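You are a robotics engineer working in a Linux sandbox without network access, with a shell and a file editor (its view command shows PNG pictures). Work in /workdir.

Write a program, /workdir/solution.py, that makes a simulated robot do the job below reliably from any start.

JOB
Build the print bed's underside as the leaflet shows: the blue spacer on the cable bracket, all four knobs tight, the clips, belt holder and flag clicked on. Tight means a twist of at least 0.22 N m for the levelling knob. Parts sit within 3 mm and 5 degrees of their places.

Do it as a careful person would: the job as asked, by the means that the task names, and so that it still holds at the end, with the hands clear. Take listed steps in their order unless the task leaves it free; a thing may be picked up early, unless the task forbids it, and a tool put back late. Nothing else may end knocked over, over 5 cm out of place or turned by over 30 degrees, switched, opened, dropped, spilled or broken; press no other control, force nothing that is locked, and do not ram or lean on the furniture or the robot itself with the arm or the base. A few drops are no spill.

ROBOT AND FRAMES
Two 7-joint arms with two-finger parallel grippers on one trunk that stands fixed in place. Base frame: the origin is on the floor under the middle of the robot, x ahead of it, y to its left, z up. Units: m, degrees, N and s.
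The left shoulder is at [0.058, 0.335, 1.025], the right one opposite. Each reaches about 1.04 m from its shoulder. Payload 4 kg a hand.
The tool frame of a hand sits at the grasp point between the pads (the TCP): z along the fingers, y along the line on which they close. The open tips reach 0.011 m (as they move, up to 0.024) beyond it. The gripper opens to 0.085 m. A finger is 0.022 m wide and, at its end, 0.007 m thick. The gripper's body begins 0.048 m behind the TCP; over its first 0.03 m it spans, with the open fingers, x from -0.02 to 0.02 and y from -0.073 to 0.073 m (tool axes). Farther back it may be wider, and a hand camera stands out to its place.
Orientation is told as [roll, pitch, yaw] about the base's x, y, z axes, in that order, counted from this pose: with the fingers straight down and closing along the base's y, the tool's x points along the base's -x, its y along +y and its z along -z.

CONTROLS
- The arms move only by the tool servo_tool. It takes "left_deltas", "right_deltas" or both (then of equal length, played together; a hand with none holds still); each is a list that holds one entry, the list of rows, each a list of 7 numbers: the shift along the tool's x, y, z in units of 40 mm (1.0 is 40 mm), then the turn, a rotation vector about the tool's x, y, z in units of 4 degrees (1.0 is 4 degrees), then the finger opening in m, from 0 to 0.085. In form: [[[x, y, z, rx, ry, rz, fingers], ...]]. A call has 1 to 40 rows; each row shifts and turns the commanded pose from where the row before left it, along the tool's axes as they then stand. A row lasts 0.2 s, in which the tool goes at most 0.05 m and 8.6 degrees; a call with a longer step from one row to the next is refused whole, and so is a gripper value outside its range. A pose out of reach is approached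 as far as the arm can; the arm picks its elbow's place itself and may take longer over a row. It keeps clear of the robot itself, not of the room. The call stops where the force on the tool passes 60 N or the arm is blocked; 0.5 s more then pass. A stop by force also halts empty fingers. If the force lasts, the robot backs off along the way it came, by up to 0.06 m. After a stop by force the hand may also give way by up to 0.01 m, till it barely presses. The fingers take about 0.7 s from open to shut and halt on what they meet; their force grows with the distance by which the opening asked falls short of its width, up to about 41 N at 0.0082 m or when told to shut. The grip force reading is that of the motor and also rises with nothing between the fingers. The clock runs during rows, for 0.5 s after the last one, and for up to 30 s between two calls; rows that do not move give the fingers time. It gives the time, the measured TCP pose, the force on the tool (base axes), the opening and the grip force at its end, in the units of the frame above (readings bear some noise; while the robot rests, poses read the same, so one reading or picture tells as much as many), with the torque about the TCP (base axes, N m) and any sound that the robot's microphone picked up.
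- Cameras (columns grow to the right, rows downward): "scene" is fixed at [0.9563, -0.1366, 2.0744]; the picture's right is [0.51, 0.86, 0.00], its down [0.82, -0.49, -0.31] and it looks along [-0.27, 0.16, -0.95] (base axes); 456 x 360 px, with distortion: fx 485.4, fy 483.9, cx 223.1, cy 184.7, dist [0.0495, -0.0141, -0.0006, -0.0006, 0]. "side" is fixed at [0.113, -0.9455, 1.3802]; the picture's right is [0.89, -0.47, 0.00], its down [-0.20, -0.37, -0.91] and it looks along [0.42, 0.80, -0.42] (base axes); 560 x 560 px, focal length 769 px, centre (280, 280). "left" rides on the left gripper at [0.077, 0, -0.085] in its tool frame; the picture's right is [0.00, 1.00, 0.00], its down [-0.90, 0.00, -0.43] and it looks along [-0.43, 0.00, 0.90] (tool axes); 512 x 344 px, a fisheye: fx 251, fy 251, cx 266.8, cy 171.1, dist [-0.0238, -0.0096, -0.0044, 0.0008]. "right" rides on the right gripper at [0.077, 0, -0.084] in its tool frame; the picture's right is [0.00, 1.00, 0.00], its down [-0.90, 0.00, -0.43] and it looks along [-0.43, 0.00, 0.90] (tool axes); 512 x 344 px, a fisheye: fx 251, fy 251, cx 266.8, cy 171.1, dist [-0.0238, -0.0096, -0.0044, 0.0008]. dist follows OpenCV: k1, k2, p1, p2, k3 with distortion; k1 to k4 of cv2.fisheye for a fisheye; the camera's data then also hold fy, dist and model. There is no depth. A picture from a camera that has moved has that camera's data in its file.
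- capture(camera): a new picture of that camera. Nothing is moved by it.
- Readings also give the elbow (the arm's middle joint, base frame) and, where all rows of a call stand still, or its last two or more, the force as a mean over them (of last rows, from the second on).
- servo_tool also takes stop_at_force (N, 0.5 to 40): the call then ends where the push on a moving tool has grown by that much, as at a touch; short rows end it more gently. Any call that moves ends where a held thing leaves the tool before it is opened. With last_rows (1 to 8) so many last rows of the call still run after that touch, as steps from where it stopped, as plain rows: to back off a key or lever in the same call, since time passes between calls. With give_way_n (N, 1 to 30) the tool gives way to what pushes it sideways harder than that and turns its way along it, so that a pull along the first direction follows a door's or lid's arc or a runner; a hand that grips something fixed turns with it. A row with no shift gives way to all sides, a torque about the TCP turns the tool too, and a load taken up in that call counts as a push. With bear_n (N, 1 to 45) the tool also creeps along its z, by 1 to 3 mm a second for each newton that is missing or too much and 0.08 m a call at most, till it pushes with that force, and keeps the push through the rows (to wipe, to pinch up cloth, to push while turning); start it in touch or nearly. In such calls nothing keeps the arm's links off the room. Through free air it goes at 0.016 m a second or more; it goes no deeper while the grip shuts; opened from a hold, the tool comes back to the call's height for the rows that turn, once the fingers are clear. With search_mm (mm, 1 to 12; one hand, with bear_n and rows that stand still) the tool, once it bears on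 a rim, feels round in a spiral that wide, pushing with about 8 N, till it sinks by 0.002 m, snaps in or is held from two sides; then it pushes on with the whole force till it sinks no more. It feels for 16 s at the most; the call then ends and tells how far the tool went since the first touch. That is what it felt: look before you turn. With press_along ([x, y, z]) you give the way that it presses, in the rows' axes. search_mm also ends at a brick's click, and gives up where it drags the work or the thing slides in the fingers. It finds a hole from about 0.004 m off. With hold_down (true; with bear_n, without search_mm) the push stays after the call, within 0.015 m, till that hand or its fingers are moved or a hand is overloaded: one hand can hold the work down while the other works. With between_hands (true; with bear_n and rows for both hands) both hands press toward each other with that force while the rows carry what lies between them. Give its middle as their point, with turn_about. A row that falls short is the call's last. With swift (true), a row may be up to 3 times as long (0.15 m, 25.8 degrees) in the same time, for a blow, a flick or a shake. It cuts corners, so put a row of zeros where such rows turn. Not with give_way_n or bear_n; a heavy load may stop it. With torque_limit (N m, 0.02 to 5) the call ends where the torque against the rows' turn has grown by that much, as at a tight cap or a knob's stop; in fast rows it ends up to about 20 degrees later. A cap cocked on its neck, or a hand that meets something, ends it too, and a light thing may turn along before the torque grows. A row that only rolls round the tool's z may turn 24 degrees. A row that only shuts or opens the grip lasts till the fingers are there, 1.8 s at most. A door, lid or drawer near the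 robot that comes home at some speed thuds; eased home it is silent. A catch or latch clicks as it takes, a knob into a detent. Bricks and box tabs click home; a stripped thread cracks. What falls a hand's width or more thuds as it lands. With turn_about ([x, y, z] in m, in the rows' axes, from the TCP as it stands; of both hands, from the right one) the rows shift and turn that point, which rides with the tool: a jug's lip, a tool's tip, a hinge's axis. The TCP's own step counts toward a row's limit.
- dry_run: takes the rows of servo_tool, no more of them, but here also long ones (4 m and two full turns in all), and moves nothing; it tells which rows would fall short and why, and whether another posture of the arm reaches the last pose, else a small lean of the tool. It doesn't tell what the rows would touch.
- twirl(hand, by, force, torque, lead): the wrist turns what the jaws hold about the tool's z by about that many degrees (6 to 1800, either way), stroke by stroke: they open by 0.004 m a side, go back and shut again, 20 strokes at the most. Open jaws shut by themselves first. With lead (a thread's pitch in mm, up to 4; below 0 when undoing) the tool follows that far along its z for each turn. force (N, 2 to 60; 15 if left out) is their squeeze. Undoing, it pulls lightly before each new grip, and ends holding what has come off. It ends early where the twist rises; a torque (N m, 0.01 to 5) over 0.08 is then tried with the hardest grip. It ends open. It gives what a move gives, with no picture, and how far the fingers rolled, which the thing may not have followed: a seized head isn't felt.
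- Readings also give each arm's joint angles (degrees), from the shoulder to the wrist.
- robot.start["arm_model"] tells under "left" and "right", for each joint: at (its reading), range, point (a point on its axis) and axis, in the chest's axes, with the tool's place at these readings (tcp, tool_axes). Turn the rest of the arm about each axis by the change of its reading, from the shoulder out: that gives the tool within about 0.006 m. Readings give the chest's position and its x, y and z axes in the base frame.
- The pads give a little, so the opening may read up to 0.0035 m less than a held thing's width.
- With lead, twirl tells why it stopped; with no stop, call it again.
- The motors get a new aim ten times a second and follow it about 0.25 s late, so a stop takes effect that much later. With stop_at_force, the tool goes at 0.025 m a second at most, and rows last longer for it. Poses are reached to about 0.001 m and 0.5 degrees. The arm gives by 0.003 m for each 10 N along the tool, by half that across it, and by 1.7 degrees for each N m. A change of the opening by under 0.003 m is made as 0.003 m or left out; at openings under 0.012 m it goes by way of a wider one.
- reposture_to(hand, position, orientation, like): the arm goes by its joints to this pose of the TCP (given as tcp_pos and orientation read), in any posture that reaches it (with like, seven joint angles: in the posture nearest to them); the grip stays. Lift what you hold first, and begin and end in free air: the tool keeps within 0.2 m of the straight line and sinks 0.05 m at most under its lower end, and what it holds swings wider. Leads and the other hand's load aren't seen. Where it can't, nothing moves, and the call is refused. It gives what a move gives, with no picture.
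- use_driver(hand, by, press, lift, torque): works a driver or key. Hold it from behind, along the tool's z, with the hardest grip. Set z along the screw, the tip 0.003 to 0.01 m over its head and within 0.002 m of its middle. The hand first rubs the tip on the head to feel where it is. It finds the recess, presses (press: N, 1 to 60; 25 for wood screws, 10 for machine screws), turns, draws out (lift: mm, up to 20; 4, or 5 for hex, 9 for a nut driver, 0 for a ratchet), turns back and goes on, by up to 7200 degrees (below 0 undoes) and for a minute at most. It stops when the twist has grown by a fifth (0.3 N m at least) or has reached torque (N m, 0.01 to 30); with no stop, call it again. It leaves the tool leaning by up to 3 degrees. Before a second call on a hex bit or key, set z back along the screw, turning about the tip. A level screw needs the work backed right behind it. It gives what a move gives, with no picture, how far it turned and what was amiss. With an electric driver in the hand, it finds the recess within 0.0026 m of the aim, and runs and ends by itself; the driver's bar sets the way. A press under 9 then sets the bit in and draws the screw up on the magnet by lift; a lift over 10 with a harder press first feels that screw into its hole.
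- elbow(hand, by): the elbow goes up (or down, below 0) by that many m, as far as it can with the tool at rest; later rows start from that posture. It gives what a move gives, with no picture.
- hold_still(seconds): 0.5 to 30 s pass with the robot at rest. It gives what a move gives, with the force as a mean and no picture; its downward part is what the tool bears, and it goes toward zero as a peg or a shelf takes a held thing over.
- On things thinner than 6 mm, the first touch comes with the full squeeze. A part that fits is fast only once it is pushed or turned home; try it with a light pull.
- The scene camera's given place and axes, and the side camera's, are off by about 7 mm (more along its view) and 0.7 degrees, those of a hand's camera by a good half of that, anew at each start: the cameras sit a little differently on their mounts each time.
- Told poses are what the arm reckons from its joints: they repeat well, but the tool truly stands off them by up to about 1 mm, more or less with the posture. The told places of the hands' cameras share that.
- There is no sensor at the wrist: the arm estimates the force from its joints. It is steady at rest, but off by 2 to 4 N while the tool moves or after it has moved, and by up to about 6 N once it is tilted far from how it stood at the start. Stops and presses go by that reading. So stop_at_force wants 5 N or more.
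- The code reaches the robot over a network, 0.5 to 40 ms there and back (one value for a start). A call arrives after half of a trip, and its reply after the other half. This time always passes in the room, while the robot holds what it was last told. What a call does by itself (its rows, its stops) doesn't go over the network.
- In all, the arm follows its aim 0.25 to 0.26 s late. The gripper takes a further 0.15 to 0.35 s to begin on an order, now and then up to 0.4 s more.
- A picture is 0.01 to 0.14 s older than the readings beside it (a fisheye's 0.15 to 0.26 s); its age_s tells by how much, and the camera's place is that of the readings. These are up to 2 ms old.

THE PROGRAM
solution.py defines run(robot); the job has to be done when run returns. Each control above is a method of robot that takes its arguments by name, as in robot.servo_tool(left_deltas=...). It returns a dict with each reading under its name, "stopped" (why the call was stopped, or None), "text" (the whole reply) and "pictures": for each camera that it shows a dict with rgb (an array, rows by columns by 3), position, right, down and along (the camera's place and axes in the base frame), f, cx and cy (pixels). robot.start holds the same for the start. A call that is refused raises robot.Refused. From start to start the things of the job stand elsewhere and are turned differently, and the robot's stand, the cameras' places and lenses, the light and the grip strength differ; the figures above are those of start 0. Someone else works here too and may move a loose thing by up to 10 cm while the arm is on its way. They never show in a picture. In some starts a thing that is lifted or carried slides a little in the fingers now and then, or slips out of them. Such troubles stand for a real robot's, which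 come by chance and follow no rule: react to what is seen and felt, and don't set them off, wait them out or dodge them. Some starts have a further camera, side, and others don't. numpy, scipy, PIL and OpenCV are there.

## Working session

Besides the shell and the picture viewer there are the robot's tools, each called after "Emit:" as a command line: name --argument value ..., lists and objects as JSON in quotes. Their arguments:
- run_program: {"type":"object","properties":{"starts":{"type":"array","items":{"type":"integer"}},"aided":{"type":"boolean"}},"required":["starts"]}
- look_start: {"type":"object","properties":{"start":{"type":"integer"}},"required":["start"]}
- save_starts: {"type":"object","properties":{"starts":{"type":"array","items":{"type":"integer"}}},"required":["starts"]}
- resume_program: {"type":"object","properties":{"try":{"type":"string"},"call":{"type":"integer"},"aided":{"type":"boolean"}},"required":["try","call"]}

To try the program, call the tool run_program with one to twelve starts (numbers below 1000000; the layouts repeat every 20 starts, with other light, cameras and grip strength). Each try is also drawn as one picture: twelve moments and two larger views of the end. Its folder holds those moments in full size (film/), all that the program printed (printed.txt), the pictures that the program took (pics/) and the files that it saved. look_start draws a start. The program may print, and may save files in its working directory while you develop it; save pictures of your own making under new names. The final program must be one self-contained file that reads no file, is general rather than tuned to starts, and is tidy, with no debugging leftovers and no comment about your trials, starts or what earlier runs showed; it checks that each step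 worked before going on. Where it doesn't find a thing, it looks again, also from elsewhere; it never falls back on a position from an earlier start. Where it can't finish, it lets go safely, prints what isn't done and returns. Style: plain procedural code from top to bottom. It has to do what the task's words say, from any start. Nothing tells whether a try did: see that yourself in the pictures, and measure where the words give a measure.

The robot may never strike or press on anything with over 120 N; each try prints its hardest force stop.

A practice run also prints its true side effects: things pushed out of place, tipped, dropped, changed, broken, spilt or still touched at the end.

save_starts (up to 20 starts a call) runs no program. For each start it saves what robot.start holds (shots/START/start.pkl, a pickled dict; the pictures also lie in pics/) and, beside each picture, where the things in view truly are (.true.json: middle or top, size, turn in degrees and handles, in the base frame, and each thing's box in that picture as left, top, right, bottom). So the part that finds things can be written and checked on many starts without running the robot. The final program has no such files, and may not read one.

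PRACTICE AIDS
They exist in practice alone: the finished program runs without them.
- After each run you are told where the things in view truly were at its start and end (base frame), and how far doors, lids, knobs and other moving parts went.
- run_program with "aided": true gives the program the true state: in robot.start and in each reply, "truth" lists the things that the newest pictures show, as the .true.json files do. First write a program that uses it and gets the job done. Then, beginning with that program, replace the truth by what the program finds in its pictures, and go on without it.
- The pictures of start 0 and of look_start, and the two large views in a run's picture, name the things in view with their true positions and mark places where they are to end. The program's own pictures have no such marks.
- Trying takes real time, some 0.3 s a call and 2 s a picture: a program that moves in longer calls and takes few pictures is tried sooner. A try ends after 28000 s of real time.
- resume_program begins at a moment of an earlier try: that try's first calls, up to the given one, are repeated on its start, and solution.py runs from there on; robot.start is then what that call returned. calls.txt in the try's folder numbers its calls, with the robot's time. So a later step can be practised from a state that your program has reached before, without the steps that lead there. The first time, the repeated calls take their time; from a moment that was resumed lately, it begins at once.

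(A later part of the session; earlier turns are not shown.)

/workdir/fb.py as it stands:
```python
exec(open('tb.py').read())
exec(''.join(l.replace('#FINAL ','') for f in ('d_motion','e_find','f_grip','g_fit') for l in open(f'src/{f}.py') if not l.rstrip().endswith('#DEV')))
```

```bash
cd /workdir; cat lg.sh ev.sh sh.sh t32.py; ./lg.sh 028_start31 200 | head -80
```

```text
#!/bin/bash
# lg.sh RUN [width]: plans, setbacks and the like
grep -vE "^  \[|   shot|     lift|follow|seen|   held|   down|   home" runs/$1/log.txt | sed -E 's/ rpy / /g; s/, /,/g; s/-0\.0([],])/0\1/g; s/([0-9])\.0([],])/\1\2/g' | cut -c1-${2:-130}
#!/bin/bash
# ev.sh RUN fromstep tostep : the events of a run
awk -v a=$2 -v b=$3 '/^STEP/{n=$2} n>=a&&n<=b' runs/$1/log.txt | grep -vE "^  \[|   shot|     lift" | sed -E 's/ rpy / /g; s/, /,/g; s/np.float64//g; s/'"'"'//g; s/ +/ /g; s/-0\.0([],])/0\1/g; s/([0-9])\.0([],])/\1\2/g' | cut -c1-${4:-120}
#!/bin/bash
# sh.sh RUN from to : compact log lines of calls from..to
awk -v a=$2 -v b=$3 '/^  \[[0-9]+\]/{n=substr($1,2)+0} n>=a&&n<=b' runs/$1/log.txt | sed -E "s/, /,/g; s/STOP stopped in row ([0-9]+) \((left|right) hand\): /S\1 /; s/'//g; s/torque_limit/tl/; s/stop_at_force/sf/; s/ +/ /g; s/the torque grew by.*/TQ/; s/np.float64//g" | cut -c1-${4:-135}
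exec(open('fb.py').read())
C={}
def get(run,n):
    if run not in C: C[run]={s['n']:s for s in shots(f'runs/{run}/shots.pkl')}
    s=C[run][min(C[run],key=lambda k:abs(k-n))]; develop(s,s['job']['mount'][s['hand']]); return s
def crops(L,size=300,cols=4,g=.7):
    ims=[]
    for run,n,P,half in L:
        s=get(run,n); im=over(s,[],np.array(P),half,size,g); cv2.putText(im,str(s['n']),(4,14),0,.5,(255,255,0),1); ims.append(im)
    while len(ims)%cols: ims.append(ims[0]*0)
    cv2.imwrite('tmp/a.png',np.vstack([np.hstack(ims[i:i+cols]) for i in range(0,len(ims),cols)])[...,::-1])
calib right 0.72
calib right 0.76
calib right 0.75
calib left 0.71
calib left 0.72
calib left 0.77
mounts [-0.5,-3.9,1.3] [-0.4,0,0.1] [-0.3,2.2,6] [-0.4,0.7,-0.2] bed [689.9,75,748.3] [0,0,0]
   felt bed 0.5
mounts [-0.5,-3.8,0.8] [-0.5,0,0.1] [-0.3,2.4,5.5] [-0.4,0.7,-0.2] bed [689.8,75,748.8] [0,0,0]
STEP 0 cable bracket call 28 t 44.4
  plan left pitch 8 cost 29.4 0 take [822.1,200.4,780.7] [-170,-8,-90.2]
   check cable bracket 0.84 [-0.5,0.6,0.2] [0,0.3,-0.9]
STEP 1 blue spacer call 53 t 93.8
  plan left pitch 4 cost 11.7 0 take [774.8,224.2,778.6] [180,-4,12.9]
   check blue spacer 0.55 [0.1,-0.1,-0.1] [0,0.1,0]
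STEP 2 red spacer call 67 t 112.5
  plan left pitch 12 cost 12.3 0 take [630.5,226.4,779.7] [180,-12,-15.7]
   check red spacer 0.62 [0.1,-0.5,0.3] [0,-0.2,1.2]
STEP 3 red spacer call 80 t 132.3
  plan left pitch 0 cost 0.1 0 take [682.3,225,777.9] [180,0,-9.3]
  DROP at row 4 of 13
  SETBACK it slipped out of the fingers
   check red spacer 0.0 False
   check red spacer 0.0 False
  plan left pitch 0 cost 1.5 0 take [730.7,226,777.9] [-180,0,-147.9]
   searched off [-2.6,-0.2,-1.9]
   check red spacer 0.76 [-0.2,-0.2,0.3] [0.2,0,-0.3]
STEP 4 red spacer call 112 t 188.1
  plan left pitch 0 cost 0.1 0 take [658.8,200.8,777.9] [180,0,-13.3]
  DROP at row 2 of 17
  SETBACK it slipped out of the fingers
   check red spacer 0.0 False
   check red spacer 0.0 False
  plan left pitch 0 cost 1.4 0 take [659.8,200.5,777.9] [180,0,-136.1]
   check red spacer 0.64 [-0.3,-0.2,0.2] [0,0,0.3]
STEP 5 carriage call 142 t 235.5
  plan left pitch 0 cost 0.9 0 take [713.9,363,790.6] [180,0,0]
   check carriage 0.61 [0.5,-0.1,0.5] [0,-0.1,0.1]
   check cable bracket 0.74 [0.1,0.1,-0.1] [0.1,0.1,0.2]
STEP 6 knob call 158 t 266.3
  plan left pitch 8 cost 9.4 0 take [698.1,-70.5,776] [180,-8,-45.2]
  DROP at row 15 of 23
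  SETBACK it slipped out of the fingers
   check knob 0.0 False
   check knob 0.0 False
  plan left pitch 16 cost 17.3 0 take [696,-138.6,776.8] [180,-16,-47.8]
  SETBACK the bed isn't where it was
  set down [682.3,225,748.8] [0,0,160]
   check knob 0.0 False
   check knob 0.0 False
  plan shift left cost 146.4 [759.5,121.3,755.6] [28,0,29.6] take [759.7,120.9,784.2] [180,-20,-60.4]
  drag left 3.0 [763.1,111.6,803.4] [180,-10,-75] [999.3,-37,0]
  plan left pitch 4 cost 6.5 0 take [680.9,225.8,775.4] [180,-4,-20.9]
   tight after 42
   check knob 0.45 [-0.5,-0.1,2.9] [0,-0.1,-0.4]
STEP 7 bearing call 222 t 390.0
  plan right pitch 28 cost 43.9 0 take [698.9,-284.2,781.1] [180,-28,89.9]
   check bearing 0.65 [-0.3,-0.4,0.3] [0.1,-0.1,0.2]
STEP 8 bearing call 236 t 415.8
  plan right pitch 12 cost 108.7 0 take [766.9,-218,780.5] [-180,-12,90.1]
  DROP at row 3 of 25
  SETBACK it slipped out of the fingers
   check bearing 0.0 False
   check bearing 0.0 False
  plan right pitch 12 cost 102.9 0 take [766.4,-217.6,780.5] [180,-12,89.3]
   check bearing 0.73 [-0.1,0.2,-0.1] [0,0,-0.1]
STEP 9 bearing call 269 t 475.3
  plan right pitch 8 cost 20.6 0 take [766.8,-276.4,780] [180,-8,90.3]
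  DROP at row 14 of 24
  SETBACK it slipped out of the fingers
   check bearing 0.0 False
   check bearing 0.0 False
  plan right pitch 8 cost 22.8 0 take [705.1,-33.6,780] [180,-8,90.8]
   check bearing 0.64 [0,-0.6,0.6] [0.1,0,0.4]
STEP 10 clip call 314 t 553.9
  plan right pitch 20 cost 21.4 0 take [626.9,-202.4,785.7] [180,-20,0]
   check clip 0.7 [-0.1,0.1,-0.4] [-0.2,0.1,0.2]
STEP 11 clip call 331 t 582.8
  plan right pitch 8 cost 16.2 0 take [695.9,-212.5,784.7] [180,-8,-0.3]
  DROP at row 6 of 25
```

```bash
cd /workdir && cat src/c_vision.py
```

```text
# ---------------------------------------------------------------- seeing

REACHES = (8, 8, 5, 5, 3, 3, 2, 2, 2)       # px searched across an edge, round by round
FLAT_SLACK = (3, 3, 0.1, 0.1, 0.1, 10)      # mm and degrees by which a guess at a resting part may be off
COLOURS = {     # ranges of hue and of saturation, and the least brightness
    "red": [(-14, 9, 0.46, 1, 0.2)], "brick": [(8, 18.5, 0.58, 1, 0.15)], "amber": [(26, 42, 0.6, 1, 0.3)],
    "orange": [(17, 27.5, 0.62, 1, 0.18), (17, 25.5, 0.47, 1, 0.35)], "teal": [(164, 200, 0.3, 1, 0.12)],
    "yellow": [(37, 60, 0.57, 1, 0.18), (46, 65, 0.42, 1, 0.6)], "blue": [(204, 240, 0.36, 1, 0.12)],
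    "pale": [(0, 360, 0, 0.31, 0.25)], "wood": [(24, 48, 0.25, 0.58, 0)],
}


def project(shot, points):
    local = (np.asarray(points) - shot["camera"][:3, 3]) @ shot["camera"][:3, :3]
    radius = np.hypot(local[..., 0], local[..., 1]) + 1e-12
    angle = np.arctan2(radius, local[..., 2])
    bent = angle * np.polyval([*shot["dist"][::-1], 1], np.minimum(angle, 1.4) ** 2)
    return local[..., :2] * (bent / radius)[..., None] * [shot["f"], shot["fy"]] + [shot["cx"], shot["cy"]]


def project_with_slopes(shot, points):
    pixels = project(shot, points)
    return pixels, (project(shot, points[:, None] + np.eye(3) * 1e-5) - pixels[:, None]) / 1e-5


def cast(shot, pixels, height):
    """Where the rays through these pixels meet the level plane at this height."""
    flat = (np.asarray(pixels, float) - [shot["cx"], shot["cy"]]) / [shot["f"], shot["fy"]]
    angle = bent = length(flat)[..., None] + 1e-12
    for _ in range(8):
        angle = bent / np.polyval([*shot["dist"][::-1], 1], angle ** 2)
    rays = np.concatenate([flat / bent * np.sin(angle), np.cos(angle)], -1) @ shot["camera"][:3, :3].T
    eye = shot["camera"][:3, 3]
    return eye + rays * (height - eye[2]) / np.minimum(rays[..., 2:], -0.05)


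def in_picture(shot, pixels, margin=8):
    height, width = shot["rgb"].shape[:2]
    return ((pixels > margin) & (pixels < [width - margin, height - margin])).all(-1) & (
        length(pixels - [shot["cx"], shot["cy"]]) < 245 - margin)


def behind(points, eye, solids):
    """Which of the points these solids hide from the eye."""
    hidden = np.zeros(len(points), bool)
    for solid in solids:
        rate = (eye - points) @ solid["normals"].T
        share = (solid["offsets"] - 1e-4 - points @ solid["normals"].T) / np.where(abs(rate) < 1e-12, 1e-12, rate)
        hidden |= np.where(rate < 0, share, 0).max(1).clip(0) < np.where(rate >= 0, share, 1).min(1).clip(None, 1)
    return hidden


def edges_in_view(shot, kind, pose, others):
    """Which of the model's edge points the camera sees past the fingers and the other things."""
    model, eye = MODELS[kind], shot["camera"][:3, 3]
    sight = apply(inverse(pose), eye) - model["points"]
    front_a, front_b = (sight * model["face_a"]).sum(1) > 0, (sight * model["face_b"]).sum(1) > 0
    shown = np.where(model["curved"], front_a != front_b, front_a | front_b)
    index = np.flatnonzero(shown & in_picture(shot, project(shot, apply(pose, model["points"]))))
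    screens = [(gripper_solids(shot["gap"]), shot["tool"]), (model["solids"], pose)]
    for solids, place in screens + [(MODELS[other]["solids"], place) for other, place in others]:
        back = inverse(place)
        index = index[~behind(apply(back @ pose, model["points"][index]), apply(back, eye), solids)]
    return index


def across_edges(slopes, along):
    """The direction in the picture across each edge; on a mark it points outward."""
    across = np.einsum("nk,nkj->nj", along, slopes)[:, ::-1] * [-1, 1]
    return across / (length(across)[:, None] + 1e-9)


def edge_offsets(shot, kind, pose, index, reach):
    """Searches across the edges for the picture's own: the points, pixels to go, pixels per m and weights."""
    model = MODELS[kind]
    points, along = apply(pose, model["points"][index]), model["along"][index] @ pose[:3, :3].T
    pixels, slopes = project_with_slopes(shot, points)
    across = across_edges(slopes, along)
    tangent = across[:, ::-1] * [1, -1]
    steps = np.arange(-reach - 1, reach + 1.01, 0.25)
    line = pixels[:, None] + steps[:, None] * across[:, None]
    profile = sum(cv2.remap(shot["tone"], (line + k * tangent[:, None]).astype(np.float32), None, cv2.INTER_CUBIC)
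                  for k in (-1, 0, 1)) / 3
    change, steps = profile[:, 6:] - profile[:, :-6], steps[4:-4]
    contrast = length(change) * (change.sum(2) * model["shade"][index, None] <= 0)
    before, here, after = contrast[:, :-2], contrast[:, 1:-1], contrast[:, 2:]
    merit = ((here >= before) & (here > after)) * np.sqrt(here) * np.exp(-(steps / reach) ** 2)
    best = np.arange(len(points)), merit.argmax(1)
    fine = (before[best] - after[best]) / np.minimum(before[best] - 2 * here[best] + after[best], -1e-9)
    weight = np.clip((here[best] - 0.025) / 0.08, 0, 1) * (merit[best] > 0)
    return points, steps[best[1]] + fine.clip(-1, 1) / 8, np.einsum("nj,nkj->nk", across, slopes), weight


def rigid_slopes(points, slopes, about):
    """Pixels per mm and per degree of a small rigid move, given in the frame 'about'."""
    turning = np.cross(points - about[:3, 3], slopes)
    return np.c_[slopes @ about[:3, :3] / 1000, np.radians(turning @ about[:3, :3])]


def small_move(amounts, about):
    return about @ frame(amounts[:3] / 1000, spin(amounts[3:])) @ inverse(about)


def robust(offsets, weight, reach):
    return weight / (1 + (4 * offsets / (reach + 1)) ** 2) ** 2


def fit(shot, kind, guess, about, slack, others=(), reaches=REACHES):
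    """Moves the part until its edges lie on the picture's.

    slack is how far the guess is likely to be off, in mm and degrees in the frame 'about'.
    Gives the pose and the share of the part's edges that the picture bears out.
    """
    amounts, stiffness, pose, support = np.zeros(6), np.diag(1 / np.square(slack)), guess, 0.0
    for count, reach in enumerate(reaches):
        if count % 3 == 0:
            index = edges_in_view(shot, kind, pose, others)
        if len(index) < 15:
            return guess, 0.0
        points, offsets, slopes, weight = edge_offsets(shot, kind, pose, index, reach)
        support = float(np.mean(weight * np.exp(-(offsets / 0.9) ** 2)))
        slopes, weight = rigid_slopes(points, slopes, pose @ inverse(guess) @ about), robust(offsets, weight, reach)
        amounts += np.linalg.solve(slopes.T * weight @ slopes + stiffness,
                                   slopes.T * weight @ offsets - stiffness @ amounts)
        pose = small_move(amounts, about) @ guess
    return pose, support


def grid(side, step, heights=(0,)):
    ticks = np.arange(-side, side + step / 2, step)
    return np.array(list(product(ticks, ticks, heights)))


def sweep(shot, kind, guess, shifts, others=()):
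    """Tries the part at each of these shifts. Gives the pose whose edges show most strongly, and how strongly."""
    model, index = MODELS[kind], edges_in_view(shot, kind, guess, others)
    if len(index) < 15:
        return guess, 0.0
    index = index[::len(index) // 150 + 1]
    points = apply(guess, model["points"][index])
    across = across_edges(project_with_slopes(shot, points)[1], model["along"][index] @ guess[:3, :3].T)
    pixels = project(shot, points + shifts[:, None]).astype(np.float32)
    ahead, back = (cv2.remap(shot["tone"], pixels + np.float32(side * across), None, cv2.INTER_LINEAR,
                             borderMode=cv2.BORDER_REPLICATE) for side in (1.2, -1.2))
    contrast = length(ahead - back) * ((ahead - back).sum(2) * model["shade"][index] <= 0)
    strength = np.minimum(contrast / 0.25, 1).mean(1)
    return shifted(guess, shifts[strength.argmax()]), float(strength.max())


def fit_widely(shot, kind, guess, others=(), shifts=grid(0.018, 0.002, np.arange(-0.02, 0.021, 0.004))):
    """Fits the bed or the carriage from a rough guess."""
    guess = sweep(shot, kind, guess, shifts, others)[0]
    return fit(shot, kind, guess, guess, [8, 8, 8, 0.3, 0.3, 4], others)


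def level(pose, height=None):
    """The pose without its tilt."""
    return frame([*pose[:2, 3], pose[2, 3] if height is None else height], turn(z=yaw_of(pose)))


def calibrate(shots, height=None):
    """Finds how each camera truly sits on its hand from views of the bed. Gives that and the bed's pose.

    The unknowns are the two mounts, the bed's pose, whose height may be given, and the arm's error in each picture.
    """
    slack = np.r_[[3, 3, 6, 0.3, 0.3, 0.3] * 2, 30, 30, 0.15 if height else 30, 0.05, 0.05, 10,
                  ([0.35] * 3 + [0.06] * 3) * len(shots)]
    amounts, stiffness, first = np.zeros(len(slack)), np.diag(slack ** -2.0), level(shots[-1]["bed"], height)
    marks = MODELS["bed"]["points"][::20]
    for reach in (0, 0, 0, 4, 3, 3, 2, 2, 2, None):
        mounts = {hand: small_move(amounts[6 * k:6 * k + 6], np.eye(4)) for k, hand in enumerate(HANDS)}
        bed = small_move(amounts[12:18], first) @ first
        if reach is None:
            return mounts, level(bed)
        normal, pull = stiffness.copy(), -stiffness @ amounts
        for k, shot in enumerate(shots):
            own, mount = slice(18 + 6 * k, 24 + 6 * k), 6 * HANDS.index(shot["hand"])
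            view = {**shot, "camera": small_move(amounts[own], shot["tool"]) @ shot["told"] @ mounts[shot["hand"]]}
            if reach:
                index = edges_in_view(view, "bed", bed, [])
                points, offsets, slopes, weight = edge_offsets(view, "bed", bed, index, reach)
                weight = robust(offsets, weight, reach)
            else:
                pixels, slopes = project_with_slopes(view, apply(bed, marks))
                offsets = (project(shot, apply(shot["bed"], marks)) - pixels).ravel()
                points, slopes, weight = apply(bed, marks).repeat(2, 0), slopes.swapaxes(1, 2).reshape(-1, 3), 1.0
            rows = np.zeros((len(points), len(slack)))
            rows[:, mount:mount + 6] = -rigid_slopes(points, slopes, view["camera"])
            rows[:, 12:18] = rigid_slopes(points, slopes, bed)
            rows[:, own] = -rigid_slopes(points, slopes, shot["tool"])
            normal, pull = normal + rows.T * weight @ rows, pull + rows.T * weight @ offsets
        amounts += np.linalg.solve(normal, pull)


def develop(shot, mount):
    """Adds to a picture what the searches need."""
    shot["told"] = frame(shot["position"], np.array([shot["right"], shot["down"], shot["along"]]).T)
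    shot["camera"] = shot["told"] @ mount
    shot["tone"] = (shot["rgb"].astype(np.float32) / 255 + 0.04) ** 0.7
    shot["hsv"] = cv2.cvtColor(cv2.GaussianBlur(shot["rgb"].astype(np.float32) / 255, (0, 0), 0.7), cv2.COLOR_RGB2HSV)
    fingers = cover(shot, gripper_solids(shot["gap"])[2:], shot["tool"], np.zeros(shot["rgb"].shape[:2], np.uint8))
    shot["clear"] = (fingers == 0) & in_picture(shot, np.indices(fingers.shape)[::-1].transpose(1, 2, 0), 2)
    return shot


def cover(shot, solids, pose, canvas, corner=(0, 0)):
    """Fills in what the solids cover of the picture, on a canvas that begins at this corner of it."""
    for solid in solids:
        pixels = (project(shot, apply(pose, solid["corners"])) - corner).clip(-2000, 2000)
        cv2.fillConvexPoly(canvas, cv2.convexHull(np.int32(pixels * 16)), 1, cv2.LINE_8, 4)
    return canvas


def colour_mask(shot, colour):
    hue, saturation, value = shot["hsv"].transpose(2, 0, 1)
    mask = sum(((hue - first) % 360 <= last - first) & (saturation >= least) & (saturation <= most) & (value > darkest)
               for first, last, least, most, darkest in COLOURS[colour]) * shot["clear"]
    return cv2.morphologyEx(np.uint8(mask), cv2.MORPH_OPEN, np.ones((3, 3))) > 0


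def colourless_mask(shot, bed):
    """What has no strong colour and stands out from its surroundings: steel and white parts."""
    ratio = np.log((cv2.GaussianBlur(shot["rgb"], (0, 0), 0.7) + 6.0) / (cv2.medianBlur(shot["rgb"], 75) + 6.0))
    odd = (ratio[..., 2] - ratio[..., 0] > 0.2) | (ratio[..., 1] > 0.25) | (ratio[..., 1] < -0.42)
    sheet, value = outline_mask(shot, "sheet", bed) & shot["clear"], shot["hsv"][..., 2]
    if sheet.any():
        odd[sheet] = value[sheet] > 2 * np.percentile(value[sheet], 25)
    odd &= (shot["hsv"][..., 1] < 0.5) & shot["clear"] & (sheet | ~outline_mask(shot, "rim", bed))
    mask = cv2.morphologyEx(np.uint8(odd), cv2.MORPH_CLOSE, np.ones((3, 3)))
    return cv2.morphologyEx(mask, cv2.MORPH_OPEN, np.ones((3, 3))) > 0


def grown(mask, size):
    return cv2.dilate(np.uint8(mask), np.ones((size, size))) > 0


def blobs(mask, least=20):
    """Each patch of the mask, as a mask of its own and as its pixels."""
    count, labels, stats, _ = cv2.connectedComponentsWithStats(np.uint8(mask), connectivity=4)
    patches = [labels == k for k in range(1, count) if stats[k, cv2.CC_STAT_AREA] >= least]
    return [(patch, np.argwhere(patch)[:, ::-1]) for patch in patches]


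def spot_bed(shot):
    """The bed, known by the tape on its dark sheet, whose size in the picture tells how far off it is."""
    best, eye, value = (None, 0.0), shot["camera"][:3, 3], shot["hsv"][..., 2]
    for tape, tape_pixels in blobs(colour_mask(shot, "amber"), 40):
        near, far = grown(tape, 7), grown(tape, 15)
        dark = (value < 0.55 * np.median(value[tape])) & shot["clear"]
        if dark[far & ~near].mean() < 0.5:
            continue
        dark = cv2.morphologyEx(np.uint8(dark | near), cv2.MORPH_OPEN, np.ones((7, 7)))
        for sheet, pixels in blobs(dark, 1000):
            if sheet[tape].any():
                flat = cast(shot, pixels, eye[2] - 1)[:, :2] - eye[:2]
                middle, sides, angle = cv2.minAreaRect(np.float32(flat))
                to_tape = cast(shot, tape_pixels, eye[2] - 1)[:, :2].mean(0) - eye[:2] - middle
                angle += 90 * round((heading_of(to_tape) - angle) / 90)
                for drop in SHEET_SIDE / np.array([np.mean(sides), min(sides) * 0.95]):
                    guess = frame(eye + np.r_[middle, -1] * drop - UP * BED_TOP / 1000, turn(z=angle))
                    best = max(best, fit_widely(shot, "bed", guess), key=itemgetter(1))
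    return best


def fit_carriage(shot, guess):
    """Fits the carriage, which lies aslant if it has been dropped. Gives its pose and its merit."""
    best, shifts = fit_widely(shot, "carriage", guess), grid(0.018, 0.003, np.arange(-0.018, 0.019, 0.006))
    for tilt, count in ((7, 6), (16, 10)):
        for way in np.arange(count) * 360 / count:
            start = sweep(shot, "carriage", guess @ frame(axes=spin(tilt * turn(z=way)[0])), shifts)[0]
            pose, support = fit(shot, "carriage", start, start, [8, 8, 8, 4, 4, 4])
            best = max(best, (pose, support - 0.04), key=itemgetter(1))
    return best


def spot_carriage(shot, floor):
    """The carriage, known by the triangle of its three bearing seats."""
    seats = [cast(shot, pixels.mean(0), floor + 0.018) for _, pixels in blobs(colour_mask(shot, "teal"), 40)]
    model, best = np.array(SEATS) / 1000, (None, 0.0)
    for triple in permutations(seats[:10], 3):
        found = np.array(triple)[:, :2]
        a, b = (model - model.mean(0)) @ [1, 1j], (found - found.mean(0)) @ [1, 1j]
        way = np.vdot(a, b) / abs(np.vdot(a, b))
        if abs(a * way - b).max() < 0.013:
            axes = turn(z=np.angle(way, deg=True))
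            guess = frame([*found.mean(0) - axes[:2, :2] @ model.mean(0), floor + 0.011], axes)
            best = max(best, fit_carriage(shot, guess), key=itemgetter(1))
    return [("carriage", best[0], best[1] + 0.1)] if best[1] > 0.35 else []


def resting(kind, axes, middle, floor):
    """The pose of a part that lies so turned on the floor, with its middle over this point."""
    corners = MODELS[kind]["corners"] @ axes.T
    return frame([*(middle - axes @ MODELS[kind]["middle"])[:2], floor - corners[:, 2].min()], axes)


def middle_of(kind, pose):
    return apply(pose, MODELS[kind]["middle"])


def span_of(shot, kind, place):
    """How many pixels across such a part is at this place."""
    return int(length(np.ptp(MODELS[kind]["corners"], axis=0)) * shot["f"] / length(place - shot["camera"][:3, 3]))


def overlap(shot, kind, pose, patch, centre, size):
    """How well the part's outline agrees with the patch, from 0 to 1."""
    corner = np.maximum(np.int32(centre) - size, 0)
    window = slice(corner[1], corner[1] + 2 * size), slice(corner[0], corner[0] + 2 * size)
    seen = patch[window]
    drawn = cover(shot, MODELS[kind]["solids"], pose, np.zeros(seen.shape, np.uint8), corner) > 0
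    both = (drawn & seen).sum()
    return both / (patch.sum() + (drawn & (shot["clear"][window] | seen)).sum() - both)


def outline_mask(shot, kind, pose):
    return cover(shot, MODELS[kind]["solids"], pose, np.zeros(shot["clear"].shape, np.uint8)) > 0


def coloured_share(shot, kind, pose, colour):
    """How much of the part's outline has this colour in the picture."""
    drawn = outline_mask(shot, kind, pose) & shot["clear"]
    return (drawn & colour_mask(shot, colour)).sum() / max(drawn.sum(), 50)


def oddness(shot, kind, pose, patch, ground):
    """What speaks against a find: it lies on none of the likely ground, or it is as dull as the kit's grey supports."""
    drawn, value = outline_mask(shot, kind, pose), shot["hsv"][..., 2]
    inside, ring = ~grown(~drawn, 3) & ~grown(~patch, 3), grown(drawn, 19) & ~grown(drawn, 7) & shot["clear"]
    if inside.sum() < 10 or ring.sum() < 10:
        return 0.3
    darkest, brightest = np.percentile(value[inside], (5, 95)) / (np.median(value[ring]) + 0.01)
    dull = PARTS[kind]["colour"] == "pale" and brightest < 0.9 and brightest - darkest < 0.58
    return 0.2 * dull + 0.2 * (1 - ground[ring].mean())


def first_guesses(shot, kind, patch, centre, span, floor):
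    """The few resting poses whose outlines and edges suit the patch best."""
    guesses, starts = [], []
    for rest, period in RESTS[kind][kind == "bearing":]:       # a lying bearing is known by its gleam
        for yaw in range(0, period, 12):
            axes = turn(z=yaw) @ turn(*rest)
            height = middle_of(kind, resting(kind, axes, UP, floor))[2]
            pose = resting(kind, axes, cast(shot, centre, height), floor)
            guesses.append((overlap(shot, kind, pose, patch, centre, span) - 0.08 * any(rest), pose))
    guesses.sort(key=lambda guess: -guess[0])
    for share, guess in guesses[:16]:
        if share > max(0.3, guesses[0][0] - 0.15):
            pose, strength = sweep(shot, kind, guess, grid(0.004, 0.001))
            starts.append((share + strength, pose))
    return [pose for _, pose in sorted(starts, key=lambda start: -start[0])[:4]]


def floors_under(shot, pixel, floor_at):
    """The heights of what a part at this pixel may lie on."""
    return {floor_at(cast(shot, pixel, floor_at(None) + height)) for height in (0.01, 0.035)}


def explain(shot, kind, patch, floor, known):
    """The resting pose of this kind of part that explains the patch best: (merit, kind, pose)."""
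    pixels, best = np.argwhere(patch)[:, ::-1], (0.0, kind, None)
    centre = pixels.mean(0)
    span = span_of(shot, kind, cast(shot, centre, floor))
    known = [pose for other, pose, _ in known
             if other == kind != "bearing" and length(project(shot, middle_of(kind, pose)) - centre) < span / 3]
    guesses = known + [sweep(shot, kind, pose, grid(0.003, 0.001))[0] for pose in known]
    if span > 14 and 0.06 < len(pixels) / span ** 2 < 0.8:
        guesses += first_guesses(shot, kind, patch, centre, span, floor)
    for count, guess in enumerate(guesses):
        about = frame(middle_of(kind, guess))
        pose, support = fit(shot, kind, guess, about, FLAT_SLACK, (), REACHES[3:])
        merit = (overlap(shot, kind, pose, patch, centre, span) + support) / 2
        merit += 0.05 * (count < 2 * len(known)) - 0.06 * (tilt_of(pose) > 10)
        best = max(best, (merit, kind, pose), key=itemgetter(0))
    return best


def halves(patch):
    rows, columns = np.indices(patch.shape)
    for angle in np.radians(range(0, 360, 30)):
        across = columns * np.cos(angle) + rows * np.sin(angle)
        yield patch & (across > np.median(across[patch]))


def parts_in(shot, kinds, patch, floor_at, known):
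    """The part that the patch shows, or the two, since things that touch show as one. Gives (merit, kind, pose)."""
    def best_of(pieces):
        options = product(kinds, pieces, floors_under(shot, centre, floor_at))
        return max((explain(shot, kind, piece, floor, known) for kind, piece, floor in options), key=itemgetter(0))

    centre = np.argwhere(patch).mean(0)[::-1]
    whole, place = best_of([patch]), cast(shot, centre, floor_at(None))
    if whole[0] > 0.66 or "flag" in kinds or not 0.42 < patch.sum() / span_of(shot, kinds[0], place) ** 2 < 1.7:
        return [whole]
    one = best_of(halves(patch))
    if one[0] < 0.45:
        return [whole]
    rest = [piece for piece, _ in blobs(patch & ~grown(outline_mask(shot, *one[1:]), 3))]
    two = [one] + ([best_of([max(rest, key=np.sum)])] if rest else [])
    two = [best_of([patch & grown(outline_mask(shot, kind, pose), 7)]) for merit, kind, pose in two if merit > 0.3]
    two = [(merit - 0.04, kind, pose) for merit, kind, pose in two]
    return two if max(two, key=itemgetter(0))[0] > whole[0] + 0.04 else [whole]


def gleams(shot, point, radius):
    """Where the level plane through the point shows a short, even gleam on a grey band: (strength, place, yaw)."""
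    size = int(radius * 1000) + 30
    plane = np.dstack([*np.indices((2 * size, 2 * size))[::-1] - size, np.zeros((2 * size, 2 * size))]) / 1000
    coloured = (shot["hsv"][..., 1] > 0.5) | colour_mask(shot, "teal")
    layers = np.float32(np.dstack([np.log(shot["tone"].mean(2)), coloured | ~shot["clear"]]))
    top = cv2.remap(layers, np.float32(project(shot, point + plane)), None, cv2.INTER_LINEAR, borderValue=(0, 1))
    maps = []
    for yaw in range(0, 180, 9):
        turning = cv2.getRotationMatrix2D((size, size), yaw, 1)
        view = cv2.warpAffine(top, turning, top.shape[:2], borderValue=(0, 1))
        tone, grey = cv2.blur(view[..., 0], (5, 3)), cv2.blur(view[..., 1], (21, 11)) < 0.15
        near, far = ([np.roll(tone, side * out, 0) for side in BOTH] for out in (4, 7))
        gleam = tone - np.maximum(*far) + 2 * np.minimum(near[0] - far[0], near[1] - far[1]).clip(None, 0)
        beyond = np.maximum(np.roll(gleam, 21, 1), np.roll(gleam, -21, 1)).clip(0)
        uneven = np.sqrt(cv2.blur(cv2.blur(tone ** 2, (17, 1)) - cv2.blur(tone, (17, 1)) ** 2, (1, 15)).clip(0))
        strength = (cv2.erode(gleam, np.ones((1, 17))) - beyond) / (uneven + 0.04) * grey
        maps.append(cv2.warpAffine(strength, cv2.invertAffineTransform(turning), top.shape[:2]))
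    best, yaws = np.max(maps, 0), 9 * np.argmax(maps, 0)
    peaks = zip(*np.nonzero((best == cv2.dilate(best, np.ones((15, 15)))) & (best > 2.5)))
    return [(best[at], point + plane[at], yaws[at]) for at in peaks]


def spot_bearings(shot, point, radius, floor_at, known):
    """The bearings that lie around the point, known by their gleam or from before, as (kind, pose, merit)."""
    found, axis_height = [], MODELS["bearing"]["middle"][2] + CRADLE
    seeds = gleams(shot, np.r_[point[:2], floor_at(None) + axis_height], radius)
    seeds += [(1, middle_of(kind, pose), yaw_of(pose)) for kind, pose, _ in known if kind == "bearing"]
    for strength, place, yaw in seeds:
        pixel, shifts = project(shot, place), grid(0.006, 0.001) * [1, 0.35, 0] @ turn(z=yaw).T
        for floor in floors_under(shot, pixel, floor_at):
            guess = resting("bearing", turn(z=yaw), cast(shot, pixel, floor + axis_height), floor + CRADLE)
            guess = sweep(shot, "bearing", guess, shifts)[0]
            pose, support = fit(shot, "bearing", guess, guess, [3, 0.4, 0.1, 0.1, 0.1, 5], (), REACHES[4:])
            found.append(("bearing", pose, 0.75 * support + min(strength, 10) / 30))
    return found


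def spot_again(shot, kind, pose, others):
    """The part, as (kind, pose, merit), if its edges alone show it where it was: glare may hide its colour."""
    start = sweep(shot, kind, pose, grid(0.003, 0.001), others)[0]
    found, support = fit(shot, kind, start, frame(middle_of(kind, start)), FLAT_SLACK, others, REACHES[3:])
    return [(kind, found, min(support, 0.56))] if support > 0.5 and length((found - pose)[:3, 3]) < 0.003 else []


def spot(shot, colour, floor_at, screens, known, in_question):
    """The loose parts of this colour, as (kind, pose, merit). The screens, the bed first, aren't to be found."""
    mask, found = colourless_mask(shot, screens[0][1]) if colour == "pale" else colour_mask(shot, colour), []
    kinds = [kind for kind in RESTS if PARTS[kind]["colour"] == colour]
    for kind, pose in screens:
        if colour == "pale" or kind in kinds or kind == "carriage" and colour == "teal":
            mask &= ~grown(outline_mask(shot, kind, pose), 5)
    bed = outline_mask(shot, "sheet", screens[0][1]) | outline_mask(shot, "rim", screens[0][1])
    ground = np.maximum(colour_mask(shot, "wood"), bed * (0.5 if colour == "pale" else 0.9))
    for patch, pixels in blobs(mask):
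        if in_question(cast(shot, pixels.mean(0), floor_at(None) + 0.01)):
            found += [(kind, pose, merit - oddness(shot, kind, pose, patch, ground))
                      for merit, kind, pose in parts_in(shot, kinds, patch, floor_at, known) if merit > 0.42]
    return found
```

```bash
cd /workdir && ./sh.sh 028_start31 196 222 150; awk '/^STEP 6/,/^STEP 7/' runs/028_start31/log.txt | grep -E "lift|check|shot" | tail -22 | cut -c1-110
```

```text
 [196] t347.3 l 3 [753.1,114.5,840.3] [-0.1,-4.8,12.7] F [0.0,-0.6,-0.8] Tz -0.04 g 84.8 0.1 q7 140 
 [197] t348.2 l 2 [753.1,114.8,840.5] [-0.1,-4.9,12.8] F [0.0,-0.5,-0.5] Tz -0.05 g 84.8 0.1 q7 139 
 shot 198 left
 seen [(knob,[759.5,121.3,755.6],30,28,0.53)]
 plan shift left cost 146.4 [759.5,121.3,755.6] rpy [28.0,-0.0,29.6] take [759.7,120.9,784.2] rpy [180.0,-20.0,-60.4]
 drag left 3.0 [763.1,111.6,803.4] rpy [180.0,-10.0,-75.0] [999.3,-37.0,-0.0]
 [199] t352.4 l 16 [763.1,111.8,809.0] [0.3,9.9,105.1] F [0.5,-0.2,2.1] Tz 0.05 g 0.0 29.8 q7 54 
 [200] t354.2 l 6 {bear_n: 6} [762.0,111.2,806.5] [0.0,10.1,105.0] F [-0.3,-1.2,5.6] Tz 0.02 g 0.0 30.1 q7 54 
 [201] t356.0 l 5 {sf: 15} [786.7,111.9,802.3] [-0.4,9.9,104.9] F [0.5,0.3,0.6] Tz -0.05 g 0.0 29.7 q7 61 
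 [202] t356.8 l 3 [786.7,111.9,802.6] [-0.4,10.0,104.9] F [0.5,0.3,0.6] Tz -0.05 g 0.0 30.3 q7 61 {left hand out of reach,approached as far as the arm
 [203] t360.5 l 16 [723.2,109.3,911.4] [-0.9,-1.3,12.7] F [0.7,-0.1,-0.4] Tz -0.02 g 0.0 29.9 q7 141 
 [204] t362.6 l 2 [723.2,109.2,911.2] [-0.9,-1.3,12.8] F [0.7,-0.1,-0.3] Tz -0.03 g 85.3 0.1 q7 141 
 shot 205 left
 follow bed 0.55 [689.0,74.4,748.5] rpy [0.0,0.0,-0.1]
 seen [(knob,[682.4,225.4,748.7],159,0,0.76),(knob,[770.6,-73.3,748.8],2,0,0.73),(knob,[758.8,118.5,755.6],33,28,0.58),(knob,[770.6,-73.3,748.8],2,0,0
 [206] t366.9 l 13 [683.1,226.6,830.3] [-0.1,4.2,69.3] F [1.0,-1.0,0.6] Tz -0.05 g 53.2 0.0 q7 89 
 shot 207 left
 seen [(knob,[682.4,225.2,748.7],159,0,0.75),(knob,[682.4,225.2,748.7],159,0,0.56)]
 plan left pitch 4 cost 6.5 0 take [680.9,225.8,775.4] rpy [180.0,-4.0,-20.9]
 [208] t371.0 l 16 [681.4,225.8,803.2] [0.2,4.0,159.1] F [0.5,-0.2,1.0] Tz -0.03 g 53.2 0.0 q7 5 
 [209] t373.0 l 7 {sf: 10} [680.3,225.9,775.2] [0.2,4.0,159.1] F [0.7,-1.2,1.5] Tz -0.03 g 53.2 0.1 q7 5 
 [210] t374.9 l 2 [680.3,225.9,775.5] [0.2,4.0,159.1] F [0.6,-1.3,1.6] Tz -0.03 g 36.0 40.7 q7 5 
 [211] t379.5 l 20 [763.1,148.2,813.3] [0.2,4.0,-135.2] F [0.4,1.3,-0.2] Tz 0.0 g 36.0 41.1 q7 -60 
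 shot 212 left
 held 0.47 [0.3,0.1,0.0] rpy [0.0,0.1,0.0]
 follow bed 0.73 [689.2,74.5,748.8] rpy [0.0,-0.0,-0.1]
 [213] t380.5 l 2 [763.0,148.2,810.7] [0.2,4.0,-135.2] F [-0.4,0.8,0.2] Tz 0.04 g 36.0 40.7 q7 -60 
 [214] t381.3 l 1 [762.8,147.9,809.3] [-0.3,4.2,-135.2] F [0.5,-0.2,0.2] Tz -0.02 g 36.0 40.4 q7 -60 
 [215] t382.5 l 2 {sf: 7} [763.1,147.7,806.0] [-0.3,4.2,-135.1] F [0.3,0.2,2.7] Tz -0.06 g 36.0 40.4 q7 -60 S2 the force on the tool changed by as muc
 down 7 off [0.2,-0.3,-0.5] entry 1.8
 [216] t383.9 l 15 {tl: 0.35} [764.5,148.8,806.2] [1.1,3.9,-158.1] F [2.6,-0.2,0.9] Tz 0.0 g 36.0 40.6 q7 -37 S5 TQ
 [217] t384.6 l 1 [764.7,148.5,806.6] [0.5,4.0,-163.9] F [2.5,0.8,2.6] Tz 0.47 g 36.0 40.6 q7 -31 
 [218] t385.4 l 1 [765.3,148.9,807.2] [1.0,3.9,-170.0] F [6.0,1.3,3.1] Tz 0.59 g 36.0 40.8 q7 -25 
 [219] t386.1 l 1 [764.4,148.8,808.0] [-0.5,4.4,-177.6] F [7.6,-1.7,5.8] Tz 0.49 g 36.0 41.2 q7 -18 
 [220] t387.9 l 2 [764.3,148.9,808.0] [-0.4,4.3,-177.3] F [1.7,-1.0,-0.3] Tz 0.02 g 44.8 0.1 q7 -18 
 tight after 42
 [221] t390.0 l 8 [759.9,147.8,850.9] [-1.9,3.5,-178.8] F [1.2,-0.5,-0.4] Tz -0.1 g 44.8 0.0 q7 -17 
 shot 222 left
 follow bed 0.72 [687.2,74.9,749.2] rpy [0.0,-0.0,-0.7]
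 lift 0.0 0.44 True [-0.9,-0.2,1.0] rpy [-0.1,-0.3,-0.2]
 lift 2.0 0.53 True [-0.5,-0.1,2.9] rpy [-0.0,-0.1,-0.4]
 lift 4.0 0.56 True [-0.0,-0.1,4.3] rpy [-0.0,0.0,-0.1]
 lift 6.0 0.57 True [0.4,-0.2,5.6] rpy [-0.0,0.1,-0.6]
 lift 8.0 0.54 True [0.9,-0.2,7.0] rpy [0.0,0.2,-0.6]
 check knob 0.45 [-0.5,-0.1,2.9] rpy [-0.0,-0.1,-0.4]
STEP 7 bearing call 222 t 390.0
     lift 6.0 0.13 False [-0.2, -0.3, 5.8] rpy [0.1, -0.1, 0.0]
     lift 8.0 0.14 False [0.4, 0.1, 8.4] rpy [-0.1, 0.2, 0.2]
   check knob 0.0 False
   shot 192 left
     lift 0.0 0.14 False [0.1, 0.1, -0.0] rpy [-0.0, -0.0, -0.2]
     lift 2.0 0.13 False [0.1, -0.1, 1.9] rpy [0.0, -0.0, -0.1]
     lift 4.0 0.1 False [0.0, 0.0, 4.1] rpy [0.0, -0.0, 0.1]
     lift 6.0 0.09 False [0.1, 0.1, 6.0] rpy [-0.0, 0.0, -0.1]
     lift 8.0 0.08 False [0.1, -0.1, 7.8] rpy [0.0, 0.0, 0.1]
   check knob 0.0 False
   shot 195 left
   shot 198 left
   shot 205 left
   shot 207 left
   shot 212 left
   shot 222 left
     lift 0.0 0.44 True [-0.9, -0.2, 1.0] rpy [-0.1, -0.3, -0.2]
     lift 2.0 0.53 True [-0.5, -0.1, 2.9] rpy [-0.0, -0.1, -0.4]
     lift 4.0 0.56 True [-0.0, -0.1, 4.3] rpy [-0.0, 0.0, -0.1]
     lift 6.0 0.57 True [0.4, -0.2, 5.6] rpy [-0.0, 0.1, -0.6]
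     lift 8.0 0.54 True [0.9, -0.2, 7.0] rpy [0.0, 0.2, -0.6]
   check knob 0.45 [-0.5, -0.1, 2.9] rpy [-0.0, -0.1, -0.4]
```

```bash
cd /workdir && grep -h "tight after" runs/02[01]*/log.txt runs/028*/log.txt | awk '{print $3}' | sort -n | tr '\n' ' '; echo; grep -h -A8 "tight after" runs/020*/log.txt runs/021*/log.txt runs/028*/log.txt | grep "check knob" | sed -E 's/.*check knob ([0-9.]+) \[([^]]*)\].*/\1 \2/' | awk '{print $4}' | sort -n | tr '\n' ' '
```

```text
42 2167 2177 2179 2181 2183 2190 2192 2194 2198 2201 2203 2207 2208 2210 2211 2213 2216 2217 2217 2222 2224 2225 2227 2227 2228 2230 2230 2232 2233 2234 2234 2244 2246 2248 2254 2254 2255 2256 2258 2260 2260 2261 2262 2262 2263 2263 2265 2266 2266 2268 2268 2269 2269 2273 2278 2278 2278 2279 2290 2301 2302 2305 2409 2482 
```

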